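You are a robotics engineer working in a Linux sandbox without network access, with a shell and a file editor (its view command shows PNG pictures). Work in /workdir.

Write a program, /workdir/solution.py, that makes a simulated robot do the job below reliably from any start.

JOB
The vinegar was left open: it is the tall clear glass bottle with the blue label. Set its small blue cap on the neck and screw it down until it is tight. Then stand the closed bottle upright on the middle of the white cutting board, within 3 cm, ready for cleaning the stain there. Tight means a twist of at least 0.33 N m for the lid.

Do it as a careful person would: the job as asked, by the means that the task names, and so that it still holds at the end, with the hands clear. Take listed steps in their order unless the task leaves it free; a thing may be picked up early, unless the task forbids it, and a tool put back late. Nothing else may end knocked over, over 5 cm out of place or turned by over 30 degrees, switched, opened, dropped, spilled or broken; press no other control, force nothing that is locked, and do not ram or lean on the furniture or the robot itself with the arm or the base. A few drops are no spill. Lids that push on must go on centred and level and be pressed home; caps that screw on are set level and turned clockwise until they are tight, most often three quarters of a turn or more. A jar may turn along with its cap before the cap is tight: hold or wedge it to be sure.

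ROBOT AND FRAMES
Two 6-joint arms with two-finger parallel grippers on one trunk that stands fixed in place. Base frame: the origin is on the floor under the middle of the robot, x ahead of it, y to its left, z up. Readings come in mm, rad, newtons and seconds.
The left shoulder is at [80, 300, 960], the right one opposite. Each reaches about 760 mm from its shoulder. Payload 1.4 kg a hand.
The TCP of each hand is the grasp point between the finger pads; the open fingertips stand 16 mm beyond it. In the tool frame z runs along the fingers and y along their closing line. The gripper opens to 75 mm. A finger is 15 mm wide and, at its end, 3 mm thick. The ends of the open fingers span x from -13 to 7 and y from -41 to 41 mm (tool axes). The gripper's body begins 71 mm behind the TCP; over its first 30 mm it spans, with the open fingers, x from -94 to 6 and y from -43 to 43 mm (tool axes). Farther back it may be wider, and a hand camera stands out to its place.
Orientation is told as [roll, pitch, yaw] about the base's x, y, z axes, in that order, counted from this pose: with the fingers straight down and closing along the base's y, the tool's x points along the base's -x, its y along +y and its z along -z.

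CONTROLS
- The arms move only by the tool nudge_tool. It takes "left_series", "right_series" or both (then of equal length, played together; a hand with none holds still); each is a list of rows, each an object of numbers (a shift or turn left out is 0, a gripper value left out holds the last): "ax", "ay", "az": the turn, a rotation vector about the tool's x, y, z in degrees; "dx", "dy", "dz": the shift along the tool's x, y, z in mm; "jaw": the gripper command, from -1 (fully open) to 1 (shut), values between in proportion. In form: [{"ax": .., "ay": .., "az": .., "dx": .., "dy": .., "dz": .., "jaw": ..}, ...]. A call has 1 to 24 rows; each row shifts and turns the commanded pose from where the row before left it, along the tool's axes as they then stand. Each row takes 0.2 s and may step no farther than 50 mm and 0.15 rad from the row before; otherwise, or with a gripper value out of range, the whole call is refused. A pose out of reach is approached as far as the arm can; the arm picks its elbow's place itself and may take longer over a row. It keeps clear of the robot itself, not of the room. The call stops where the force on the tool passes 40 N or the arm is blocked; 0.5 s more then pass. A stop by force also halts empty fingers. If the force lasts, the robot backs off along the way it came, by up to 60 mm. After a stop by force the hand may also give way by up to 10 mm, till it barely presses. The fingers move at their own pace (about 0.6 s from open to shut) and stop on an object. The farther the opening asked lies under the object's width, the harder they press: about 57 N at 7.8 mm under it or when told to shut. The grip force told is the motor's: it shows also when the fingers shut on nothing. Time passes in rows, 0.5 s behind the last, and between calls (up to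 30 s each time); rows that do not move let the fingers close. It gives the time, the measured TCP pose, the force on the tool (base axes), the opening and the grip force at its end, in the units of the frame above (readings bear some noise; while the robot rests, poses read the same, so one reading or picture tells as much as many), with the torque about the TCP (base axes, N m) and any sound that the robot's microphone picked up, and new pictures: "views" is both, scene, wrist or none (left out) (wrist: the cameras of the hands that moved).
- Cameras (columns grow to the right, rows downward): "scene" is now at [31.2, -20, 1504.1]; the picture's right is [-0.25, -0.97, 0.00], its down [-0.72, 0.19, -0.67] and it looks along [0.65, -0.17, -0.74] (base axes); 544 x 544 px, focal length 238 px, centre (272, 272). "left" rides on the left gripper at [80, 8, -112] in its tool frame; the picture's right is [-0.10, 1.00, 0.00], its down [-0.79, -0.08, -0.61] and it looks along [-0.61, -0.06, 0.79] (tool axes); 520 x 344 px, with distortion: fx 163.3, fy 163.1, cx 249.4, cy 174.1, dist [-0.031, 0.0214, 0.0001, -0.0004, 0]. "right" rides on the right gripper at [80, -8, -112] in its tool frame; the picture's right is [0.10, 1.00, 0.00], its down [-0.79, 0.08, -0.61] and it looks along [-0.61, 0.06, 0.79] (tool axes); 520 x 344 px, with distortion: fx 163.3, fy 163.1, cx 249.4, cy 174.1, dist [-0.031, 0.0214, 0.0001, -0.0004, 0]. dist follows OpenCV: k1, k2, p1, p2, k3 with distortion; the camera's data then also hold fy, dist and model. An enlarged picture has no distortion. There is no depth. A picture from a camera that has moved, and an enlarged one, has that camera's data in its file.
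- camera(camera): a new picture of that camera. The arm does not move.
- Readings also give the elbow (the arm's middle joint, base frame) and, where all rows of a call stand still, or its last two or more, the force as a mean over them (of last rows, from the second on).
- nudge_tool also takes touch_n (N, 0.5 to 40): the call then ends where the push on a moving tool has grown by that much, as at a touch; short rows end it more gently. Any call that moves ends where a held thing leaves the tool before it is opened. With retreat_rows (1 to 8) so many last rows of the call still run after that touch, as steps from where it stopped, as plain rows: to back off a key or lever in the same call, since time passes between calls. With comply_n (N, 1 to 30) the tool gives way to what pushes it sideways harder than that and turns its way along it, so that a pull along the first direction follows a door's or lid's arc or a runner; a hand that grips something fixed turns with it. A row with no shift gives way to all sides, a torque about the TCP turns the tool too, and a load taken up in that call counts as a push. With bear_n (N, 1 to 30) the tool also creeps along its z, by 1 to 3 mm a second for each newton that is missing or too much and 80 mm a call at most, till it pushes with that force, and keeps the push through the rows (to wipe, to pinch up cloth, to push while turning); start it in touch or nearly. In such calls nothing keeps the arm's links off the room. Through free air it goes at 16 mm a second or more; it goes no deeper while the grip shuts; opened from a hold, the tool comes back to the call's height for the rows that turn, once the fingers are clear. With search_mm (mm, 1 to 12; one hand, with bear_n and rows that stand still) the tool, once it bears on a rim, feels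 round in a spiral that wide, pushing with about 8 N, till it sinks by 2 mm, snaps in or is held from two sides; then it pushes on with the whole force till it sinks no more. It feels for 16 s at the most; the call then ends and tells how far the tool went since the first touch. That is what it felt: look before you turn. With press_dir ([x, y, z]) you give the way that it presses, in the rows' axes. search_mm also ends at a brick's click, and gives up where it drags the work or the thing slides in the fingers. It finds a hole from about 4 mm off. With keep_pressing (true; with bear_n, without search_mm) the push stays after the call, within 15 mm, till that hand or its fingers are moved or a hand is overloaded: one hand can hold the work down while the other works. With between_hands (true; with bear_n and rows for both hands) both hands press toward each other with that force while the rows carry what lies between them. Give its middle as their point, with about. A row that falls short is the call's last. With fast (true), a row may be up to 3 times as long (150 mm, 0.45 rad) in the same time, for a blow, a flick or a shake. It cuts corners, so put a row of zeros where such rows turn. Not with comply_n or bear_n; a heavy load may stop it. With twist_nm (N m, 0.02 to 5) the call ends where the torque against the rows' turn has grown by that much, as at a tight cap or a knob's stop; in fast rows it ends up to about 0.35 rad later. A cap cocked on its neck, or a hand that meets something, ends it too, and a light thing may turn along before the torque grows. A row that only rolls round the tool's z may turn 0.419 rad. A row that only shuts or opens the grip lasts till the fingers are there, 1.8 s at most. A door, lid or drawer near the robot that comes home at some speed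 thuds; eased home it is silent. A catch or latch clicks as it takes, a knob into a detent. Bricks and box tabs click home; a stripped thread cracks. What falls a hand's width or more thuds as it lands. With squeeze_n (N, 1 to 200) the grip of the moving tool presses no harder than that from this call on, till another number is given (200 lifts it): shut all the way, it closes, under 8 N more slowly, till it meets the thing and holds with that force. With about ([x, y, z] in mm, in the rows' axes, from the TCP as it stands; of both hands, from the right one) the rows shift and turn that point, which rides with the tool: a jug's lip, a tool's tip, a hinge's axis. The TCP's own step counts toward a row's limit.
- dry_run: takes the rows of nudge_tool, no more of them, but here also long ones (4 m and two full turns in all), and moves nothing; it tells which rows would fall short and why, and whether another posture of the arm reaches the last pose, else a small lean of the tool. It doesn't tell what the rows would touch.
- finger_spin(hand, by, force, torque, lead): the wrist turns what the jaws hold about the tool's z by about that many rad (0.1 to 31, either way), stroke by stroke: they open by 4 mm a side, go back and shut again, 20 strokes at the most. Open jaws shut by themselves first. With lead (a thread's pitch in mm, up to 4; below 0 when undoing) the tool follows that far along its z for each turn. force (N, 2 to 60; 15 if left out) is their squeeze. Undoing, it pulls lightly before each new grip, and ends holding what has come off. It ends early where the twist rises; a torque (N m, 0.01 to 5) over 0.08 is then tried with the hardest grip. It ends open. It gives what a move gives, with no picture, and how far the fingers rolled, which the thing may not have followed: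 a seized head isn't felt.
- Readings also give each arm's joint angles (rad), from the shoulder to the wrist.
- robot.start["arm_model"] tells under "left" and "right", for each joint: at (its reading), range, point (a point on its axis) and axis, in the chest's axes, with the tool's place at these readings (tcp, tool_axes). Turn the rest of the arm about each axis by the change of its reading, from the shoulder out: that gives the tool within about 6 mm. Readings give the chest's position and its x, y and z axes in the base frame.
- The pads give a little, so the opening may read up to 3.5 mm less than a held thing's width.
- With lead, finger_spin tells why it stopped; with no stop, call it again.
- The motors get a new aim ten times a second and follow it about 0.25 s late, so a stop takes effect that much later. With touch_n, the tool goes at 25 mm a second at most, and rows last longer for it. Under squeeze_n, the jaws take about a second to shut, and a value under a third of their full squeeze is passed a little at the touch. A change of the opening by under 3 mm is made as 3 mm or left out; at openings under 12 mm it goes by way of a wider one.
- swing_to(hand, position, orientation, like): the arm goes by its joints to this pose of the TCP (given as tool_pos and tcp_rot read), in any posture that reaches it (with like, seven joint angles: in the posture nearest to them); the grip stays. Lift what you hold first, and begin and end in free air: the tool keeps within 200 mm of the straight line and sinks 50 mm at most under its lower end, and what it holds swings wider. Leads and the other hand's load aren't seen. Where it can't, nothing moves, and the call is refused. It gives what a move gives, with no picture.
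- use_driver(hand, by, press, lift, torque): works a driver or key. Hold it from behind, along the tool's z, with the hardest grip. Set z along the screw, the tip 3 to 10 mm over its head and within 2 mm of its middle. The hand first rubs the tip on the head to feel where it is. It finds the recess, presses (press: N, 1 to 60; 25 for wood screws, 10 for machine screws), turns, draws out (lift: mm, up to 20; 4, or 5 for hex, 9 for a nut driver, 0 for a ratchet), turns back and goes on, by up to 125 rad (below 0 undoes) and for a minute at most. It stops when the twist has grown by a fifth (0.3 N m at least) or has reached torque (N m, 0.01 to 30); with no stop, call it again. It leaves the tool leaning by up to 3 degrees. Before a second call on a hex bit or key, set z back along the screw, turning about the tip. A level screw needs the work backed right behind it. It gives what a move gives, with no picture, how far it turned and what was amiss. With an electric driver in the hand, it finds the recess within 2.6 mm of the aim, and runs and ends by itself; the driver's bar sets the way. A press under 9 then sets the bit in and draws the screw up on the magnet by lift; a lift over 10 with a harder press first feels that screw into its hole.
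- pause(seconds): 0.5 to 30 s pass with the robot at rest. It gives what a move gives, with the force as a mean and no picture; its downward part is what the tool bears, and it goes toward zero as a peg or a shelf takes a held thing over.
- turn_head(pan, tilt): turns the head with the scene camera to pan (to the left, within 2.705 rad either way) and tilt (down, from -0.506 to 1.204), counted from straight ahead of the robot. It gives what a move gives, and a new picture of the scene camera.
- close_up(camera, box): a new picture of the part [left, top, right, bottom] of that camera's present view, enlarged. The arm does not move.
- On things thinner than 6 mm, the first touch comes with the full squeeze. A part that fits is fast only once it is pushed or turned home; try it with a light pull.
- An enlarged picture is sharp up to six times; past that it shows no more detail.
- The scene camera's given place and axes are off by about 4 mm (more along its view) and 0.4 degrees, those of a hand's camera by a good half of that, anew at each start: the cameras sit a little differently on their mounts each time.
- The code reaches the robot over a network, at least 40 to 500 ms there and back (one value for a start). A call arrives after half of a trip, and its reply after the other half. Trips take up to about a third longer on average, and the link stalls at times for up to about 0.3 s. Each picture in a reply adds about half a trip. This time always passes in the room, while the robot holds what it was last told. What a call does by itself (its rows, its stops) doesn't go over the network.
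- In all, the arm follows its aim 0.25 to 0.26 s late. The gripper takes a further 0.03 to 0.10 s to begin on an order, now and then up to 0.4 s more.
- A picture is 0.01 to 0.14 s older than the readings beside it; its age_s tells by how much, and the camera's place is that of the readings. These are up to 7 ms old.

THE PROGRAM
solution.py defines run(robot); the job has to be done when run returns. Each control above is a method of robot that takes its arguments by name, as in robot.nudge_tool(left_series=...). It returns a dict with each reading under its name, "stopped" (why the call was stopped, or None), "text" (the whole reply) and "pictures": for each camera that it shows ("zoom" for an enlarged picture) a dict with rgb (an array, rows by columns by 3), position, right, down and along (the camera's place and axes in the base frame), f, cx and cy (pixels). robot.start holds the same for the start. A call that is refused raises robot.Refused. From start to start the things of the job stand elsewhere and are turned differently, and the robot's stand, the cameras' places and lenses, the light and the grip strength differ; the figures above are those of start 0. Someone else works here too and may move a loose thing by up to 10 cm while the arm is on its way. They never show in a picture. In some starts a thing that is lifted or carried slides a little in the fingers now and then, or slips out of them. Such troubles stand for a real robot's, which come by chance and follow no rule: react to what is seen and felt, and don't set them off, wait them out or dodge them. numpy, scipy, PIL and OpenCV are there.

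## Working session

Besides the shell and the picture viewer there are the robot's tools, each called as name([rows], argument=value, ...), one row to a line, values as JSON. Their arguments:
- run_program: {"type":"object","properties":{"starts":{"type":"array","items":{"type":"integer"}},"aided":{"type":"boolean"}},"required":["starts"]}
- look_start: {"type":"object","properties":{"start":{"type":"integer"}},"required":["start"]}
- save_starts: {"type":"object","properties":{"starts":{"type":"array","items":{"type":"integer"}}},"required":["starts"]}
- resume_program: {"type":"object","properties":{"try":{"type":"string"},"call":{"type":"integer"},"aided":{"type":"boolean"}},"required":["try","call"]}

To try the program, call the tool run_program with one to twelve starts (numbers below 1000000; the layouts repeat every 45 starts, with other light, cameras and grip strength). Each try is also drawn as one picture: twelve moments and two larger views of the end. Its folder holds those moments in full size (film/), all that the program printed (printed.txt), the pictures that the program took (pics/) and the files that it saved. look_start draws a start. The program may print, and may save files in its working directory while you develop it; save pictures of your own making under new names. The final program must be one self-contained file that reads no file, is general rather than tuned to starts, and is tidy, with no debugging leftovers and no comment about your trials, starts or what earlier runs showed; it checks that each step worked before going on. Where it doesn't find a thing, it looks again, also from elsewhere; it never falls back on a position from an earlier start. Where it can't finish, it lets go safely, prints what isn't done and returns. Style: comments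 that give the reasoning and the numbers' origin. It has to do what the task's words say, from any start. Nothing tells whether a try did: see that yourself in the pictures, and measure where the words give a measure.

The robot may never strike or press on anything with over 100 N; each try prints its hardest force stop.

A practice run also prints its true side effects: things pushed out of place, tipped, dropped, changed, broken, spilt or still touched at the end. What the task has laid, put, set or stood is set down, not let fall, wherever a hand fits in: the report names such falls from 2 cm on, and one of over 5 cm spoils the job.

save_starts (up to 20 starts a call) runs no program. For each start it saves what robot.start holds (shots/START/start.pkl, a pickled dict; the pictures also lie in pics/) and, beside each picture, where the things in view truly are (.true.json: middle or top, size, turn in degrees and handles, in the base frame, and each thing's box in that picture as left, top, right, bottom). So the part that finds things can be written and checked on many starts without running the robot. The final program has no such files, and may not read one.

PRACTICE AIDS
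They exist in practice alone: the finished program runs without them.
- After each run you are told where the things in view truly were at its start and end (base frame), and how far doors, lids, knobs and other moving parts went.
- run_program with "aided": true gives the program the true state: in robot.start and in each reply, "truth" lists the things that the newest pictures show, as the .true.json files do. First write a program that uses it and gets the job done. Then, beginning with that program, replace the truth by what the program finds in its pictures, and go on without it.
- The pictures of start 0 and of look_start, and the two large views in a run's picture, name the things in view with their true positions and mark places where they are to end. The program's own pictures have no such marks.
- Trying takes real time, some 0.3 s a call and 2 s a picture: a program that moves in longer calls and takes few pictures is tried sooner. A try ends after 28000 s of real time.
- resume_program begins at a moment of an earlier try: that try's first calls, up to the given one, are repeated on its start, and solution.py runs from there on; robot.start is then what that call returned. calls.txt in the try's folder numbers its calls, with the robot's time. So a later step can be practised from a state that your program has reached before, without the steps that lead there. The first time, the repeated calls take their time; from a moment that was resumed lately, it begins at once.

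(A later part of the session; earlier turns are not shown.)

run_program(starts=[2], aided=true)

```text
start 2: the program ran to its end; ended at 99 s after 116 calls; force stops 0; side effects: vinegar bottle/cap on the floor; vinegar bottle is still touched; picture: runs/007_start2/film.png
truly, at the start (base frame, mm): condiment bottle middle [600.0, 72.0, 966.0], turned -57.0 degrees; board top [626.0, -203.0, 861.0], turned 108.0 degrees; plastic board middle [626.0, -203.0, 855.0], turned 108.0 degrees; lid middle [620.0, 180.0, 859.0], turned -90.0 degrees
truly, at the end (base frame, mm): condiment bottle middle [600.0, 73.0, 967.0], turned -57.0 degrees; mug middle [860.0, -20.0, 897.0], turned 110.0 degrees; plastic board middle [626.0, -203.0, 855.0], turned 108.0 degrees; teaspoon middle [940.0, 40.0, 857.0], turned -5.0 degrees; tumbler middle [1000.0, -30.0, 896.0], turned -90.0 degrees; lid middle [1035.0, 90.0, 949.0], turned -70.0 degrees; emptied jam jar middle [1035.0, 90.0, 901.0], turned -70.0 degrees; lunch plate middle [900.0, -220.0, 862.0], turned -90.0 degrees
truly, parts that move: kettle switch turns from 0 (shut) to 14 (open) degrees: 0 at the start, 0 to 0 on the way, 0 at the end; right pot cupboard door turns from 0 (shut) to 108 (open) degrees: 0 at the start, 0 to 0 on the way, 0 at the end
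```

```bash
cd /workdir; ls; ls runs; cat runs/007_start2/log.txt | cut -c1-260 | tail -80
```

```text
arm0.py
cal1.py
cal2.py
cam.py
devlib.py
dv.py
e1.py
e2.py
e2r.py
e3r.py
fits.py
kin.py
manh.py
mont.py
ov.py
pics
reach.py
runs
shots
solution.py
src
start0
tab.py
vis.py
x4.py
004_start2
005_start2
006_start1
006_start4
006_start6
007_start2
33 33s l [616.4 181.6 884. ] e [0.3 0.9 0. ] a [0.2 0.3 0.2] F [-3.5, 1.9, -1.1] T [0.02, -0.07, -0.02] o 52.1 0.1  
34 35s l [615.7 180.5 865.9] e [-0.3 -0.2 -0.1] a [-0.1  0.  -0.1] F [-2.4, 1.6, 3.3] T [0.05, 0.1, 0.0] o 52.1 0.0  
grip left 30.4 28.3 [616.4 180.4 866.4] 
   TRUE cap gripped ([620.0, 177.0, 859.0], -91.0, 0) ([600.0, 72.0, 967.0], -57.0, 0)
37 38s l [615.9 180.9 935. ] e [-0.2  0.2 -4. ] a [-0.   0.1 -0. ] F [2.0, -0.2, -2.5] T [-0.04, -0.08, -0.04] o 30.4 28.9  
   TRUE lifted ([619.0, 177.0, 927.0], -91.0, 1) ([600.0, 72.0, 967.0], -57.0, 0)
39 41s l [ 585.8  210.6 1138.9] e [-0.2 -0.1 -0.1] a [-0.1 -0.3 -0.1] F [-4.1, 0.4, -4.4] T [-0.01, -0.11, 0.01] o 30.4 28.3  
  fit held [ 589.08  207.82 1130.09] [-0.64 -2.09 -1.81] [ 0.23 -0.23] 0.72 [1. 1. 1. 1.]
held [ 6.45 -2.14  7.08]
   TRUE  ([589.0, 204.0, 1131.0], -91.0, 0) ([600.0, 72.0, 967.0], -57.0, 0)
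43 45s l [ 598.2   76.3 1118.5] e [-1.1  0.2  4.7] a [ 0.2 -0.1  0.1] F [0.2, -0.6, -0.5] T [0.03, 0.02, 0.05] o 30.4 28.5  
44 46s l [ 600.2   76.5 1112.4] e [ 1.   0.3 -1.4] a [-0.1  0.2  0.1] F [7.3, -1.2, 4.7] T [0.04, 0.03, 0.0] o 30.4 28.1  
45 47s l [ 599.6   75.  1110.8] e [ 0.3 -1.2 -3. ] a [-0.   0.1 -0.2] F [10.0, -2.8, 3.2] T [-0.05, -0.03, -0.03] o 30.4 28.5  
46 48s l [ 599.6   77.9 1113. ] e [ 0.3  1.8 -0.8] a [0.2 0.3 0.3] F [-9.9, 2.4, -6.8] T [-0.02, -0.09, -0.02] o 30.4 28.9  
47 48s l [ 599.6   75.4 1113.2] e [ 0.4 -0.8 -0.7] a [-0.2 -0.2 -0.2] F [11.3, -2.6, 6.5] T [0.12, 0.09, 0.07] o 30.4 28.2  
cal left [ 1.31 -1.89 -1.49] [-0.32 -0.06 -0.06 -1.17 -0.68  3.51]
  fit ring [ 598.54   68.2  1065.89] [-1.46 -3.8   2.89] [0. 0.] 0.69 [1.   1.   0.86 1.  ]
  fit held [ 602.03   74.07 1101.9 ] [-0.04 -1.26  0.33] [-0.32  0.47] 0.69 [1. 1. 1. 1.]
   TRUE  ([605.0, 72.0, 1104.0], -131.0, 0) ([600.0, 72.0, 967.0], -57.0, 0)
52 52s l [ 596.    74.7 1114.1] e [-1.3 -0.6  0.3] a [ 0.3  0.2 -0.1] F [-0.2, 1.1, -0.2] T [0.0, 0.01, -0.1] o 30.4 28.5  
53 53s l [ 598.5   75.1 1111.7] e [ 1.2 -0.2 -2.1] a [-0.3 -0.1  0. ] F [6.9, -3.7, 4.1] T [0.08, 0.03, -0.01] o 30.4 28.3  
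54 54s l [ 595.8   74.3 1117.6] e [-1.5 -1.   3.8] a [ 0.1 -0.1 -0.2] F [-5.9, 2.9, -4.6] T [-0.08, -0.08, -0.05] o 30.4 28.4  
55 54s l [ 597.6   76.5 1114.9] e [0.3 1.2 1.1] a [-0.  -0.1  0. ] F [0.9, -1.2, 1.9] T [0.01, 0.06, -0.05] o 30.4 28.0  
56 55s l [ 596.7   74.3 1111.5] e [-0.6 -1.  -2.3] a [-0.1  0.2  0. ] F [-4.9, 4.0, -3.3] T [-0.03, -0.06, -0.09] o 30.4 28.7  
cal left [ 0.23 -0.06 -0.19] [-0.36 -0.06 -0.06 -1.15 -0.72  3.42]
  fit ring [ 601.09   76.8  1063.34] [1.09 4.8  0.34] [0. 0.] 0.28 [0.36 0.   0.71 1.  ]
  fit held [ 598.55   66.39 1102.91] [ 0.14 -0.12  0.66] [ 1.11 -0.58] 0.71 [1. 1. 1. 1.]
   TRUE  ([599.0, 66.0, 1106.0], -101.0, 1) ([600.0, 72.0, 967.0], -57.0, 0)
61 59s l [ 594.2   74.5 1120.1] e [-1.7  1.   6.2] a [-0.2 -0.7 -0.3] F [-1.1, 1.8, 0.7] T [0.02, 0.02, -0.08] o 30.4 28.5  
62 60s l [ 597.7   73.9 1111.7] e [ 1.7  0.4 -2. ] a [0.3 0.4 0.3] F [3.8, -2.2, 2.1] T [0.07, 0.02, -0.06] o 30.4 28.4  
63 61s l [ 596.9   71.2 1108.3] e [ 0.9 -2.2 -5.5] a [ 0.2  0.4 -0.2] F [5.4, -3.3, 0.8] T [0.07, -0.01, 0.03] o 30.4 28.3  
64 62s l [ 595.8   76.1 1118.5] e [-0.1  2.6  4.6] a [-0.2 -0.5  0.2] F [5.4, -3.2, 3.1] T [0.02, 0.01, 0.0] o 30.4 28.4  
65 63s l [ 594.6   72.8 1118.1] e [-1.3 -0.7  4.3] a [-0.2 -0.2 -0.2] F [-5.9, 5.0, -3.2] T [-0.03, -0.09, 0.02] o 30.4 28.4  
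cal left [ 2.16 -1.2  -2.52] [-0.37 -0.06 -0.06 -1.14 -0.72  3.37]
  fit ring [ 619.72   80.9  1062.79] [19.72  8.9  -0.21] [0. 0.] 0.12 [0.14 0.3  0.71 0.  ]
  fit held [ 579.56   62.01 1110.19] [ 0.6  -0.48  0.7 ] [ 0.57 -0.32] 0.72 [1. 1. 1. 1.]
   TRUE  ([598.0, 67.0, 1113.0], -71.0, 1) ([600.0, 72.0, 967.0], -57.0, 0)
70 65s l [ 595.5   74.9 1110.8] e [-0.1  1.3  3.1] a [-0.1 -0.5  0.1] F [-0.7, 0.8, 0.4] T [-0.01, -0.01, 0.04] o 30.4 28.7  
71 66s l [ 594.6   71.7 1103.5] e [-1.1 -1.9 -4.1] a [0.1 0.3 0.1] F [-4.6, 2.9, -1.7] T [0.01, -0.06, -0.02] o 30.4 28.0  
72 67s l [ 596.1   74.4 1109.8] e [0.5 0.8 2.2] a [ 0.1 -0.2 -0.2] F [-5.0, 1.1, -0.3] T [-0.04, -0.11, 0.1] o 30.4 28.0  
73 68s l [ 595.7   72.3 1107.3] e [ 0.1 -1.3 -0.3] a [-0.2 -0.1  0.1] F [-2.3, 1.1, -0.8] T [0.01, -0.02, -0.03] o 30.4 28.6  
74 69s l [ 596.3   74.2 1105.2] e [ 0.6  0.6 -2.4] a [0.1 0.3 0.1] F [-1.3, -0.2, 0.0] T [-0.02, -0.09, 0.05] o 30.4 28.2  
  fit ring [ 599.04   67.46 1064.38] [-0.96 -4.54  1.38] [0. 0.] 0.08 [0.   0.   0.29 0.4 ]
77 70s l [ 595.3   75.8 1103.6] e [ 1.4  1.1 -2.5] a [-0.1  0.3  0.1] F [-1.1, 1.6, -0.4] T [-0.04, 0.03, -0.09] o 30.4 28.4 MISS 3 
78 71s l [ 592.5   75.1 1118.4] e [-1.3  0.3 12.1] a [-0.6 -1.3 -0.2] F [-1.4, 1.7, -0.8] T [-0.09, -0.05, -0.04] o 30.4 28.4 MISS 3 
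79 72s l [ 595.5   73.4 1085. ] e [  1.4  -1.3 -20.8] a [1.2 2.4 0.2] F [4.2, -1.7, -1.9] T [0.01, 0.09, 0.03] o 30.7 29.3 MISS 3 
80 73s l [ 593.5   73.9 1105.3] e [-0.4 -0.8 -0.8] a [ 0.2  0.2 -0.3] F [5.5, -1.8, 0.3] T [0.04, 0.08, 0.02] o 30.4 28.1 MISS 3 
81 74s l [ 594.    75.7 1106.9] e [0.1 1.  0.7] a [-0.3 -0.2  0.1] F [6.9, -4.6, 2.0] T [0.04, 0.1, 0.0] o 30.4 28.4 MISS 3 
   TRUE above ([616.0, 72.0, 1102.0], -71.0, 2) ([600.0, 72.0, 967.0], -57.0, 0)
83 75s l [ 594.2   73.4 1111.5] e [-1.7 -0.1  9.6] a [-0.4 -1.1 -0.1] F [-4.3, 3.2, -1.3] T [-0.07, -0.07, -0.06] o 30.4 28.5  
   TRUE down 30 ([618.0, 71.0, 1109.0], -71.0, 1) ([600.0, 72.0, 967.0], -57.0, 0)
85 77s l [ 595.4   74.  1097.5] e [-0.6  0.6  1.7] a [-0.  -0.3 -0. ] F [0.8, -0.7, -1.6] T [0.04, 0.05, -0.03] o 30.4 28.3  
   TRUE down 24 ([617.0, 72.0, 1093.0], -71.0, 2) ([600.0, 72.0, 967.0], -57.0, 0)
87 78s l [ 597.1   73.3 1096.5] e [ 1.2 -0.3  6.6] a [-0.4 -1.   0.1] F [6.9, -4.1, 3.8] T [0.03, 0.06, -0.05] o 30.4 28.3  
   TRUE down 18 ([619.0, 70.0, 1092.0], -71.0, 1) ([600.0, 72.0, 967.0], -57.0, 0)
89 80s l [ 597.4   72.7 1096.3] e [ 1.5 -0.9 12.3] a [-0.9 -1.8  0.1] F [5.9, -3.3, 3.7] T [0.04, 0.08, 0.0] o 30.4 28.3  
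   TRUE down 12 ([620.0, 70.0, 1092.0], -71.0, 1) ([600.0, 72.0, 967.0], -57.0, 0)
91 82s l [ 597.9   72.3 1096.1] e [ 2.  -1.3 18. ] a [-1.4 -2.8 -0. ] F [2.3, -0.8, 2.2] T [0.02, 0.06, -0.06] o 30.4 28.6  
   TRUE down 6 ([620.0, 70.0, 1092.0], -71.0, 1) ([600.0, 72.0, 966.0], -57.0, 0)
93 84s l [ 600.1   71.4 1095.5] e [ 4.3 -2.2 23.3] a [-1.9 -3.9  0.3] F [-4.7, 3.8, -0.3] T [-0.03, 0.01, -0.07] o 30.4 28.0  
   TRUE down 0 ([622.0, 69.0, 1092.0], -71.0, 3) ([600.0, 72.0, 966.0], -57.0, 0)
  fit ring [ 595.25   67.64 1058.98] [-4.75 -4.36 -4.02] [0. 0.] 0.05 [0. 0. 0. 0.]
97 86s l [ 599.8   71.1 1096.5] e [ 3.8 -3.2 24.3] a [-1.8 -4.  -0. ] F [6.4, -4.2, 5.0] T [0.02, 0.07, 0.09] o 30.4 27.8  
   TRUE turn 0 ([621.0, 67.0, 1092.0], -81.0, 2) ([600.0, 72.0, 966.0], -57.0, 0)
99 88s l [ 599.1   69.8 1097. ] e [ 2.6 -5.1 24.8] a [-1.9 -3.7 -0.4] F [9.5, -6.3, 6.5] T [0.04, 0.11, 0.06] o 30.4 28.0  
   TRUE turn -10 ([621.0, 66.0, 1092.0], -92.0, 2) ([600.0, 72.0, 967.0], -57.0, 0)
101 90s l [ 600.1   69.4 1096.7] e [ 3.2 -6.  24.6] a [-2.1 -4.  -0.4] F [7.9, -4.5, 5.7] T [-0.02, 0.1, 0.01] o 30.4 28.1  
   TRUE turn -20 ([622.0, 67.0, 1092.0], -101.0, 2) ([600.0, 72.0, 967.0], -57.0, 0)
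103 91s l [ 599.5   73.  1096.2] e [ 1.9 -2.8 24.2] a [-1.5 -3.5  0.1] F [-8.7, 2.4, -3.3] T [-0.08, -0.07, 0.06] o 30.4 27.7  
   TRUE turn -30 ([621.0, 71.0, 1092.0], -111.0, 1) ([600.0, 73.0, 967.0], -57.0, 0)
105 93s l [ 599.8   72.8 1095.6] e [ 1.6 -3.3 23.6] a [-1.6 -3.3 -0.2] F [-11.5, 2.3, -3.6] T [-0.05, -0.02, 0.09] o 30.4 28.2  
   TRUE turn -40 ([622.0, 71.0, 1092.0], -121.0, 1) ([600.0, 73.0, 967.0], -57.0, 0)
107 94s l [ 599.7   72.5 1095.7] e [ 0.8 -3.8 23.8] a [-1.6 -3.3 -0.7] F [-1.1, -1.5, 0.2] T [-0.06, -0.04, 0.08] o 30.4 28.0  
   TRUE turn -50 ([622.0, 71.0, 1092.0], -132.0, 2) ([600.0, 73.0, 967.0], -57.0, 0)
109 96s l [ 599.4   72.9 1092.7] e [-0.3 -3.5 20.9] a [-1.4 -2.6 -0.7] F [0.3, -1.0, 3.6] T [0.04, 0.19, 0.07] o 30.4 28.1  
   TRUE turn -60 ([624.0, 72.0, 1092.0], -142.0, 2) ([600.0, 73.0, 967.0], -57.0, 0)
  fit ring [ 586.15   67.   1060.97] [-13.85  -5.    -2.03] [0. 0.] 0.16 [0.29 0.1  0.64 0.  ]
open left 50.5 [ 598.5   74.1 1083.4] ['heard: thud']
   TRUE open ([919.0, 304.0, 872.0], 153.0, 81) ([600.0, 73.0, 967.0], -57.0, 0)
  fit on [ 590.77   80.36 1073.22] [-9.23  8.36 -3.78] [-4.69 -3.13] 0.13 [0.29 0.   0.07 1.  ]
```

```bash
cd /workdir; cat src/p0_head.py src/dbg.py src/p1_view.py
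```

```text
import numpy as np
import cv2
from scipy.ndimage import map_coordinates
from scipy.spatial.transform import Rotation

UP = np.array([0.0, 0.0, 1.0])
FINGERS_DOWN = np.diag([-1.0, 1.0, -1.0])


def turn(rotvec):
    return Rotation.from_rotvec(rotvec).as_matrix()


def rotvec(R):
    return Rotation.from_matrix(R).as_rotvec()


def unit(v):
    return v / np.maximum(np.linalg.norm(v, axis=-1, keepdims=True), 1e-9)

import pickle
np.set_printoptions(precision=2,suppress=True,linewidth=200)
_LOG=open('log.txt','w'); FITS=[]
def log(*a): print(*a,file=_LOG,flush=True)
def sounds(r): return [l for l in r['text'].split('\n') if not l.startswith(('time_s','left_','right_','chest','head pan','left joints allow','right joints allow','scene','truth')) and 'picture' not in l] or ''
def true_of(link,name):
    for o in link.reading.get('truth') or []:
        if o['name']==name: return o
def tr(link,tag=''):
    link.call('camera',camera='scene')
    log('   TRUE',tag,*[(o['centre'],o['yaw'],o['tilt']) for o in (true_of(link,'lid'),true_of(link,'condiment bottle')) if o])
def dump():
    pickle.dump([(t,dict(v.__dict__,rgb=v.rgb.astype(np.uint8)),*r) for t,v,*r in FITS],open('fits.pkl','wb'))

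class View:
    """A picture and its camera. (R, t) takes the camera from where it is read to where it is."""

    def __init__(self, pic, R=np.eye(3), t=np.zeros(3)):
        self.rgb = np.asarray(pic["rgb"], np.float32)
        self.size = np.array(self.rgb.shape[1::-1])
        self.eye = R @ np.array(pic["position"], float) + t
        axes = np.array([pic["right"], pic["down"], pic["along"]], float)
        self.axes = Rotation.from_matrix(axes).as_matrix() @ R.T
        self.f = np.array([pic["f"], pic.get("fy") or pic["f"]], float)
        self.centre = np.array([pic["cx"], pic["cy"]], float)
        dist = pic.get("dist")
        self.k = None if dist is None else np.array(dist, float)[[0, 1, 4]]

    def _stretch(self, r2):
        return 1 + r2 * (self.k[0] + r2 * (self.k[1] + r2 * self.k[2]))

    def project(self, points):
        X = (np.asarray(points) - self.eye) @ self.axes.T
        d = X[..., :2] / np.maximum(X[..., 2:], 1.0)
        if self.k is not None:
            d = d * self._stretch((d * d).sum(-1, keepdims=True))
        return d * self.f + self.centre

    def rays(self, pixels):
        d = (np.asarray(pixels) - self.centre) / self.f
        if self.k is not None:
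            r = np.linspace(0.001, 2.2, 200)
            g = self._stretch(r * r)
            d = d / np.interp(np.linalg.norm(d, axis=-1, keepdims=True), r * g, g)
        return unit(np.concatenate([d, np.ones_like(d[..., :1])], -1) @ self.axes)

    def px_per_mm(self, point):
        return self.f[0] / max((point - self.eye) @ self.axes[2], 1.0)


def sample(image, pixels):
    return map_coordinates(image, [pixels[..., 1] - 0.5, pixels[..., 0] - 0.5], order=1)


def arc(r, h, start, end, n=14):
    return [(r, a, h) for a in np.radians(np.linspace(start, end, n + 1))]


def flank(r, side, h0, h1, n=10):
    return [(r, side * np.pi / 2, h) for h in np.linspace(h0, h1, n + 1)]


def cap_edges(height):
    """height: of the eye over the cap's middle"""
    top = arc(CT, CH, 115, 245) if height > CH else arc(CT, CH, 65, -65)
    edges = [arc(CB, -CH, -65, 65), flank(CR, 1, -6, 6), top, flank(CR, -1, 6, -6)]
    return edges


def ring_edges(height):
    low, high = (RO, RI) if height > 0 else (RI, RO)
    return [arc(low, -RH, -65, 65), flank(RO, 1, -RH * 0.7, RH * 0.7), arc(high, RH, 65, -65),
            flank(RO, -1, RH * 0.7, -RH * 0.7)]

CT, CH, CB, CR = 14.6, 8.8, 15.6, 15.6
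RO, RI, RH = 15.8, 14.0, 2.0


def trace(view, edges, centres, axis=UP):
    """Where the edges of a round thing at each of the centres lie in the picture: points, outward normals"""
    centres = np.atleast_2d(centres)
    to_eye = view.eye - centres
    front = unit(to_eye - (to_eye @ axis)[:, None] * axis)[:, None]
    side = np.cross(axis, front)
    points, normals = [], []
    for edge in edges:
        r, a, h = np.array(edge).T[..., None]
        u = view.project(centres[:, None] + r * np.cos(a) * front + r * np.sin(a) * side + h * axis)
        d = unit(u[:, 1:] - u[:, :-1])
        points.append((u[:, 1:] + u[:, :-1]) / 2)
        normals.append(np.stack([-d[..., 1], d[..., 0]], -1))
    return points, normals


def blueness(rgb):
    """0 for grey, white and the turquoise wall, 1 for the cap's blue, in light or shade."""
    return np.clip((rgb[..., 2] - rgb[..., 1]) / (rgb[..., 2] + 25) / 0.35, 0, 1)


def search(view, shape, centres, grain, axis=UP):
    """Scores each centre by how well blue gives way to other colours along all its edges"""
    mid = centres.mean(0)
    sigma = max(0.8, 0.6 * grain * view.px_per_mm(mid))
    rgb = cv2.GaussianBlur(view.rgb, (0, 0), 0.8)
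    blue = blueness(rgb) * 0.5 + np.clip((rgb[..., 2] - rgb[..., 1]) / 80, 0, 1) * 0.5
    gy, gx = np.gradient(cv2.GaussianBlur(blue, (0, 0), sigma))
    norm = np.hypot(gx, gy) + 0.06 / sigma
    gx, gy = gx / norm, gy / norm
    edges = [e[::2] for e in shape((view.eye - mid) @ axis)]
    score = np.ones(len(centres))
    for u, n in zip(*trace(view, edges, centres, axis)):
        part = -(sample(gx, u) * n[..., 0] + sample(gy, u) * n[..., 1]).mean(1)
        score *= np.maximum(part, 0) + 0.05
    return score ** (1 / len(edges))


def frustum(view, near, spread, depth, grain):
    """Places round `near`: across the line of sight in steps of grain"""
    ray = near - view.eye
    a = unit(np.cross(view.axes[1], ray))
    b = unit(np.cross(ray, a))
    s = np.arange(-spread, spread + 0.01, grain)
    step = np.linalg.norm(ray) * grain / 20
    d = np.arange(-np.ceil(depth / step), np.ceil(depth / step) + 0.5) * step
    A, B, D = [g.reshape(-1, 1) for g in np.meshgrid(s, s, d)]
    return view.eye + (ray + A * a + B * b) * (1 + D / np.linalg.norm(ray))


def refine(view, shape, centre, axis=UP, tilt=0.0, reaches=(1.6, 1.0, 0.6, 0.5), dbg=None):
    """Draws the model's edges onto the picture's."""
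    scale = view.px_per_mm(centre)
    rgb = cv2.GaussianBlur(view.rgb, (0, 0), max(0.8, 0.15 * scale))
    e1 = unit(np.cross(axis, view.eye - centre))
    e2 = np.cross(axis, e1)
    edges = shape((view.eye - centre) @ axis)

    def lean(x):
        return turn(tilt * (x[3] * e1 + x[4] * e2)) @ axis

    def model(x):
        u, n = trace(view, edges, x[:3], lean(x))
        return np.concatenate(u, 1)[0], np.concatenate(n, 1)[0]

    x = np.r_[centre, 0, 0]
    for reach in reaches:
        u, n = model(x)
        offs = np.arange(-reach * scale - 1.5, reach * scale + 1.6, 0.25)
        line = u[:, None] + n[:, None] * offs[:, None]
        colour = np.stack([sample(rgb[..., i], line) for i in range(3)], -1)
        drop = colour[:, :-4] - colour[:, 4:]
        inner = blueness(colour[:, :-4])
        bluer = np.maximum(drop[..., 2] - drop[..., 1], 0)
        strength = (bluer + 0.25 * np.linalg.norm(drop, axis=-1) * (inner > 0.3)) * np.exp(-0.5 * (offs[2:-2] / (reach * scale + 1)) ** 2)
        best = strength.argmax(1)
        seen = (best > 0) & (best < strength.shape[1] - 1) & (strength.max(1) > 1.5)
        found = u + n * offs[2:-2][best][:, None]
        for _ in range(4):
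            u = model(x)[0]
            miss = ((found - u) * n).sum(1) / scale
            J = np.stack([((model(x + d)[0] - u) * n).sum(1) / scale / 0.01 for d in 0.01 * np.eye(5)], 1)
            w = seen / (1 + (miss / (0.25 * reach + 0.3 / scale)) ** 2) ** 2
            prior = np.diag([1e-4, 1e-4, 1e-4, 0.05, 0.05])
            x = x + np.linalg.solve((J.T * w) @ J + prior, (J.T * w) @ miss - prior[:, 3:] @ x[3:])
    good = seen & (np.abs(miss) < 0.3 + 0.5 / scale)
    parts = [g.mean() for g in np.split(good, np.cumsum([len(e) - 1 for e in edges])[:-1])]
    if dbg is not None:
        dbg.append((view, u, found, good, miss, [len(e) - 1 for e in edges]))
    return x[:3], lean(x), np.array(parts)
```

```bash
cd /workdir; cat src/p2_arm.py x4.py
```

```text
def straight_edges(view):
    """The picture's straight edges, less the gripper's own"""
    rgb = 255 * (cv2.GaussianBlur(view.rgb, (0, 0), 0.6) / 255) ** 0.7
    finder = cv2.createLineSegmentDetector(cv2.LSD_REFINE_STD, 0.8, 0.6, 1.0)
    found = [np.zeros((0, 4))]
    for image in (rgb.mean(2), 128 + 3 * cv2.GaussianBlur(rgb[..., 0] - rgb[..., 1], (0, 0), 0.8)):
        lines = finder.detect(np.clip(image, 0, 255).astype(np.uint8))[0]
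        if lines is not None:
            found.append(lines.reshape(-1, 4) + 0.5)
    lines = np.vstack(found)
    length = np.linalg.norm(lines[:, 2:] - lines[:, :2], axis=1)
    x, y = (((lines[:, :2] + lines[:, 2:]) / 2 - view.centre) / view.f).T
    own = (y > -0.2) & (np.abs(x) < np.interp(y, [-0.2, 0.25, 0.5, 0.75, 1.2], [0.36, 0.78, 0.78, 0.6, 0.45]))
    keep = (length > 15) & ~own
    a, b = view.rays(lines[keep, :2]), view.rays(lines[keep, 2:])
    return unit(np.cross(a, b)), unit(a + b), length[keep]


def attitude_error(view, span):
    normal, middle, length = straight_edges(view)
    noise = 0.003 + 0.3 / length

    def misses(R):
        across = np.sqrt(np.maximum(1 - (middle @ np.swapaxes(R, -1, -2)) ** 2, 0.05))
        return normal @ np.swapaxes(R, -1, -2) / across, across

    steps = np.radians(np.arange(-span, span + 0.1))
    trials = turn(np.stack(np.meshgrid(steps, steps, steps), -1).reshape(-1, 3))
    nearest = np.abs(misses(trials)[0]).min(2)
    R = trials[(np.exp(-0.5 * (nearest / np.hypot(noise, 0.012)) ** 2) @ length).argmax()]
    each = np.arange(len(length))
    for i in range(12):
        miss, across = misses(R)
        axis = np.abs(miss).argmin(1)
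        miss, sd = miss[each, axis], np.hypot(noise, 0.012 * 0.6 ** i)
        weight = 1 / (sd * (1 + (miss / sd) ** 2 / 2)) ** 2
        J = np.cross(normal, R[axis]) / across[each, axis, None]
        info = (J.T * weight) @ J + 100 * np.eye(3)
        R = R @ turn(-np.linalg.solve(info, (J.T * weight) @ miss))
    return rotvec(R), np.linalg.inv(info)


def grip_axes(heading, lean):
    return turn(np.radians(heading) * UP) @ turn([0, -np.radians(lean), 0]) @ FINGERS_DOWN


def ahead(heading):
    return np.array([np.cos(np.radians(heading)), np.sin(np.radians(heading)), 0])


class Chain:
    def __init__(self, model, chest, chest_axes):
        self.used = np.linalg.norm(model["axis"], axis=1) > 0.5
        axes = np.array(chest_axes, float)
        self.rest = np.array(model["at"])[self.used]
        self.low, self.high = np.array(model["range"])[self.used].T
        self.points = np.array(model["point"])[self.used] @ axes + chest
        self.axes = unit(np.array(model["axis"])[self.used] @ axes)
        self.tcp = np.array(model["tcp"]) @ axes + chest
        self.tool = Rotation.from_matrix((np.array(model["tool_axes"]) @ axes).T).as_matrix()

    def forward(self, q):
        R, t, points, axes = np.eye(3), np.zeros(3), [], []
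        for point, axis, step in zip(self.points, self.axes, turn(self.axes * (q - self.rest)[:, None])):
            points.append(R @ point + t)
            axes.append(R @ axis)
            R, t = R @ step, t + R @ (point - step @ point)
        p = R @ self.tcp + t
        return p, R @ self.tool, np.vstack([np.cross(axes, p - np.array(points)).T, np.array(axes).T])

    def inverse(self, p, R, q, steps=40):
        weight = np.array([1, 1, 1, 200, 200, 200.0])
        for _ in range(steps):
            p1, R1, J = self.forward(q)
            miss = np.r_[p - p1, rotvec(R @ R1.T)] * weight
            if np.linalg.norm(miss) < 0.02:
                break
            J = J * weight[:, None]
            dq = np.linalg.solve(J.T @ J + 25 * np.eye(6), J.T @ miss)
            q = np.clip(q + dq * min(1, 0.3 / np.abs(dq).max()), self.low, self.high)
        return q, np.linalg.norm(miss)


FRICTION = np.array([4, 10, 10, 8, 5, 5]) * 1e-3
STIFFNESS = np.array([80, 80, 80, 40, 10, 10]) * 1e3


class Arm:
    def __init__(self, link, side):
        self.link, self.side = link, side
        start = link.reading
        self.chain = Chain(start["arm_model"][side], start["chest position"], start["chest axes"])
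        self.offset = np.zeros(6)
        self.sights = []
        self.aim = self.read_pose()
        self.load = np.zeros(6)
        self.shift = np.zeros(3)

    def read(self, name):
        return self.link.reading[f"{self.side}_{name}"]

    def read_pose(self):
        return np.array(self.read("tool_pos"), float), Rotation.from_euler("xyz", self.read("tcp_rot")).as_matrix() @ FINGERS_DOWN

    def joints(self):
        return self.chain.inverse(*self.read_pose(), np.array(self.read("joint angles"))[self.chain.used])[0]

    def pose(self):
        p, R, _ = self.chain.forward(self.joints() + self.offset)
        return p + self.shift, R

    def view(self, pic):
        (p0, R0), (p, R) = self.read_pose(), self.pose()
        return View(pic, R @ R0.T, p - R @ R0.T @ p0)

    def look(self):
        self.wide = self.link.call("camera", camera=self.side)["pictures"][self.side]
        return self.view(self.wide)

    def zoom(self, point, width):
        """enlarged picture of `width` mm round the point"""
        view = self.view(self.wide)
        half = view.size / 2 * np.clip(width * view.px_per_mm(point) / view.size[1], 1 / 6, 1)
        mid = np.clip(view.project(point), half, view.size - half)
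        box = [int(round(v)) for v in np.r_[mid - half, mid + half]]
        return self.view(self.link.call("close_up", camera=self.side, box=box)["pictures"]["zoom"])

    def calibrate(self, span=3):
        view = self.look()
        error, cov = attitude_error(view, span)
        J = self.chain.forward(self.joints() + self.offset)[2][3:]
        self.sights.append((J, error + J @ self.offset, np.linalg.inv(cov + np.radians(0.3) ** 2 * np.eye(3))))
        trust = np.ones(len(self.sights))
        for _ in range(8):
            A, b = np.diag(np.radians([0.7, 0.7, 0.7, 3, 3, 3]) ** -2.0), np.zeros(6)
            for w, (J, seen, info) in zip(trust, self.sights):
                A, b = A + w * J.T @ info @ J, b + w * J.T @ info @ seen
            self.offset = np.linalg.solve(A, b)
            trust = [1 / (1 + (np.linalg.norm(seen - J @ self.offset) / 0.015) ** 2) for J, seen, _ in self.sights]
        log('cal', self.side, np.degrees(error), np.degrees(self.offset))  # DBG

    def follow(self, poses, jaw=None, push=None, learn=0.6, **options):
        """poses: one per row"""
        q = self.joints()
        anchor, way, rows = q.copy(), np.zeros(6), []
        for i, (p, R) in enumerate(poses):
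            q, miss = self.chain.inverse(p - self.shift, R, q + self.offset)
            J = self.chain.forward(q)[2]
            q = q - self.offset
            moved = np.abs(q - anchor) > 0.0012
            way[moved], anchor[moved] = np.sign(q - anchor)[moved], q[moved]
            wrench = self.load if push is None else self.load + np.broadcast_to(push, (len(poses), 6))[i]
            p1, R1, _ = self.chain.forward(np.clip(q + way * FRICTION + J.T @ wrench / STIFFNESS, self.chain.low, self.chain.high))
            p0, R0 = self.aim
            w = rotvec(R0.T @ R1)
            n = int(max(np.linalg.norm(p1 - p0) / 48, np.linalg.norm(w) / 0.145)) + 1
            for k in range(n):
                step = np.r_[(R0 @ turn(w * k / n)).T @ (p1 - p0), np.degrees(w)] / n
                rows.append(dict(zip(("dx", "dy", "dz", "ax", "ay", "az"), map(float, step))))
            self.aim = p1, R1
        if jaw is not None:
            rows[0]["jaw"] = jaw_for(jaw)
        for i in range(0, len(rows), 24):
            reply = self.link.call("nudge_tool", **{self.side + "_series": rows[i:i + 24]}, **options)
            if reply["stopped"]:
                self.aim = self.read_pose()
                log('STOP', reply["stopped"])  # DBG
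                return False
        (p, R), (p1, R1, _) = self.read_pose(), self.chain.forward(q)
        self.aim = self.aim[0] + learn * (p - p1), turn(learn * rotvec(R @ R1.T)) @ self.aim[1]
        log(f"{self.link.calls} {self.link.reading['time_s']:.0f}s {self.side[0]}", self.pose()[0].round(1), 'e', (p - p1).round(1), 'a', np.degrees(rotvec(R @ R1.T)).round(1), 'F', self.read('ft_force'), 'T', self.read('torque'), 'o', self.read('opening'), self.read('gripper_force'), 'MISS %.0f' % miss if miss > 1 else '', sounds(reply))  # DBG
        return True

    def line(self, p, R, step=35):
        p0, R0 = self.pose()
        w = rotvec(R0.T @ R)
        n = int(1.5 * max(np.linalg.norm(p - p0) / step, np.linalg.norm(w) / (step * 0.003))) + 1
        f = np.arange(1, n + 1) / n
        return [(p0 + (p - p0) * s, R0 @ turn(w * s)) for s in f * f * (3 - 2 * f)]

    def move(self, p, R, step=35, **options):
        return self.follow(self.line(np.array(p, float), R, step), **options)

    def place(self, p, R, within=1.0, height=2.5, tries=5, **options):
        for _ in range(tries):
            self.move(p, R, **options)
            miss = self.pose()[0] - p
            if np.linalg.norm(miss[:2]) < within and abs(miss[2]) < height:
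                return True
        return False

    def grip(self, force):
        r = self.link.call("nudge_tool", **{self.side + "_series": [{"jaw": 1}]}, squeeze_n=force)
        log('grip', self.side, self.read('opening'), self.read('gripper_force'), self.pose()[0].round(1), sounds(r))  # DBG
        return self.read("opening")

    def open(self, width=75):
        r = self.link.call("nudge_tool", **{self.side + "_series": [{"jaw": jaw_for(width)}]})
        log('open', self.side, self.read('opening'), self.pose()[0].round(1), sounds(r))  # DBG


def jaw_for(width):
    return float(1 - width / 37.5)


class Link:
    def __init__(self, robot):
        self.robot, self.reading = robot, dict(robot.start)
        self.calls = 0  # DBG

    def call(self, name, **arguments):
        reply = getattr(self.robot, name)(**arguments)
        self.reading.update(reply)
        self.calls += 1  # DBG
        return reply
def measure(arm,shape,near,spread,depth=None,axis=UP,tilt=0.0,tag='',look=True):
    if look: arm.look()
    v=arm.zoom(near,2*spread+45); grain=max(0.8,spread/16)
    G=frustum(v,near,spread,depth or spread,grain); sc=search(v,shape,G,grain,axis); D=[]
    c,a,parts=refine(v,shape,G[sc.argmax()],axis,tilt,dbg=D); FITS.append((tag+' %.2f'%sc.max(),*D[0],shape.__name__,near,spread,axis,tilt))
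    log('  fit',tag,c,c-near,np.degrees(a[:2]),'%.2f'%sc.max(),parts)
    return c,a
def run(robot):
    try: go(robot)
    finally: dump()
def go(robot):
    link=Link(robot); L,R=Arm(link,'left'),Arm(link,'right')
    B=np.array(true_of(link,'condiment bottle')['centre']); C=np.array(true_of(link,'lid')['centre']); RG=np.r_[B[:2],1063]
    link.call('turn_head',pan=0.0,tilt=0.75)
    for a,s in((L,1),(R,-1)):
        a.calibrate(9)
        a.move([400,300*s,970],grip_axes(0,10))
        a.move([420,240*s,980],grip_axes(-15*s,45)); a.calibrate()
        a.move([440,220*s,1020],grip_axes(-25*s,70)); a.calibrate()
    # right hand on the bottle
    hd=50; A=grip_axes(hd,75); G=np.r_[B[:2],958]
    R.move(G-120*ahead(hd)+30*UP,A); R.calibrate()
    c,_=measure(R,ring_edges,RG,24,tag='ringR',look=False); R.shift+=RG-c
    R.place(G-70*ahead(hd)+25*UP,A)
    c,_=measure(R,ring_edges,RG,8,tag='ringR'); R.shift+=RG-c
    R.place(G-45*ahead(hd),A)
    R.move(G+8*ahead(hd),A,step=12); R.look(); tr(link,'round bottle')
    R.grip(60); tr(link,'gripped')
    # cap
    hd=-10; A=grip_axes(hd,65)
    L.move(C-40*ahead(hd)+100*UP,A,jaw=52)
    c,_=measure(L,cap_edges,C,24,tag='cap'); L.shift+=C-c
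    L.place(C+60*UP,A)
    c,_=measure(L,cap_edges,C,6,tag='cap'); L.shift+=C-c
    G=C-4*ahead(hd)
    L.place(G+25*UP,A)
    L.move(G+7*UP,A,step=10,learn=0)
    L.grip(30); tr(link,'cap gripped')
    L.move(G+80*UP,A,step=20); tr(link,'lifted')
    p,Rt=L.pose()
    L.move(G+[-30,30,280],A)
    p,Rt=L.pose(); c,ax=measure(L,cap_edges,p+4*ahead(hd)-7*UP,6,tilt=0.09,tag='held'); held=Rt.T@(c-p); log('held',held); tr(link)
    for hd in (-50,-20,10):
        A=grip_axes(hd,65)
        L.place(RG+42*UP-A@held,A); L.calibrate()
        c,_=measure(L,ring_edges,RG,10,tag='ring',look=False); L.shift+=RG-c
        p,Rt=L.pose(); c,ax=measure(L,cap_edges,p+Rt@held,4,tilt=0.09,tag='held',look=False); tr(link)
    L.place(RG+36*UP-A@held,A,0.6)
    c,_=measure(L,ring_edges,RG,4,tag='ring'); L.shift+=RG-c
    L.place(RG+36*UP-A@held,A,0.6); tr(link,'above')
    for z in (30,24,18,12,6,0):
        L.move(RG+z*UP-A@held,A,learn=0,step=6); tr(link,'down %d'%z)
    measure(L,ring_edges,RG,4,tag='ring')
    for k in range(7):
        hs=np.linspace(10-10*k,-10*k,4)[1:]
        L.follow([(RG-grip_axes(h,65)@held,grip_axes(h,65)) for h in hs],learn=0); tr(link,'turn %d'%hs[-1])
    measure(L,ring_edges,RG,4,tag='ring')
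    L.open(50); tr(link,'open')
    measure(L,cap_edges,RG+14*UP,6,tilt=0.09,tag='on')
```

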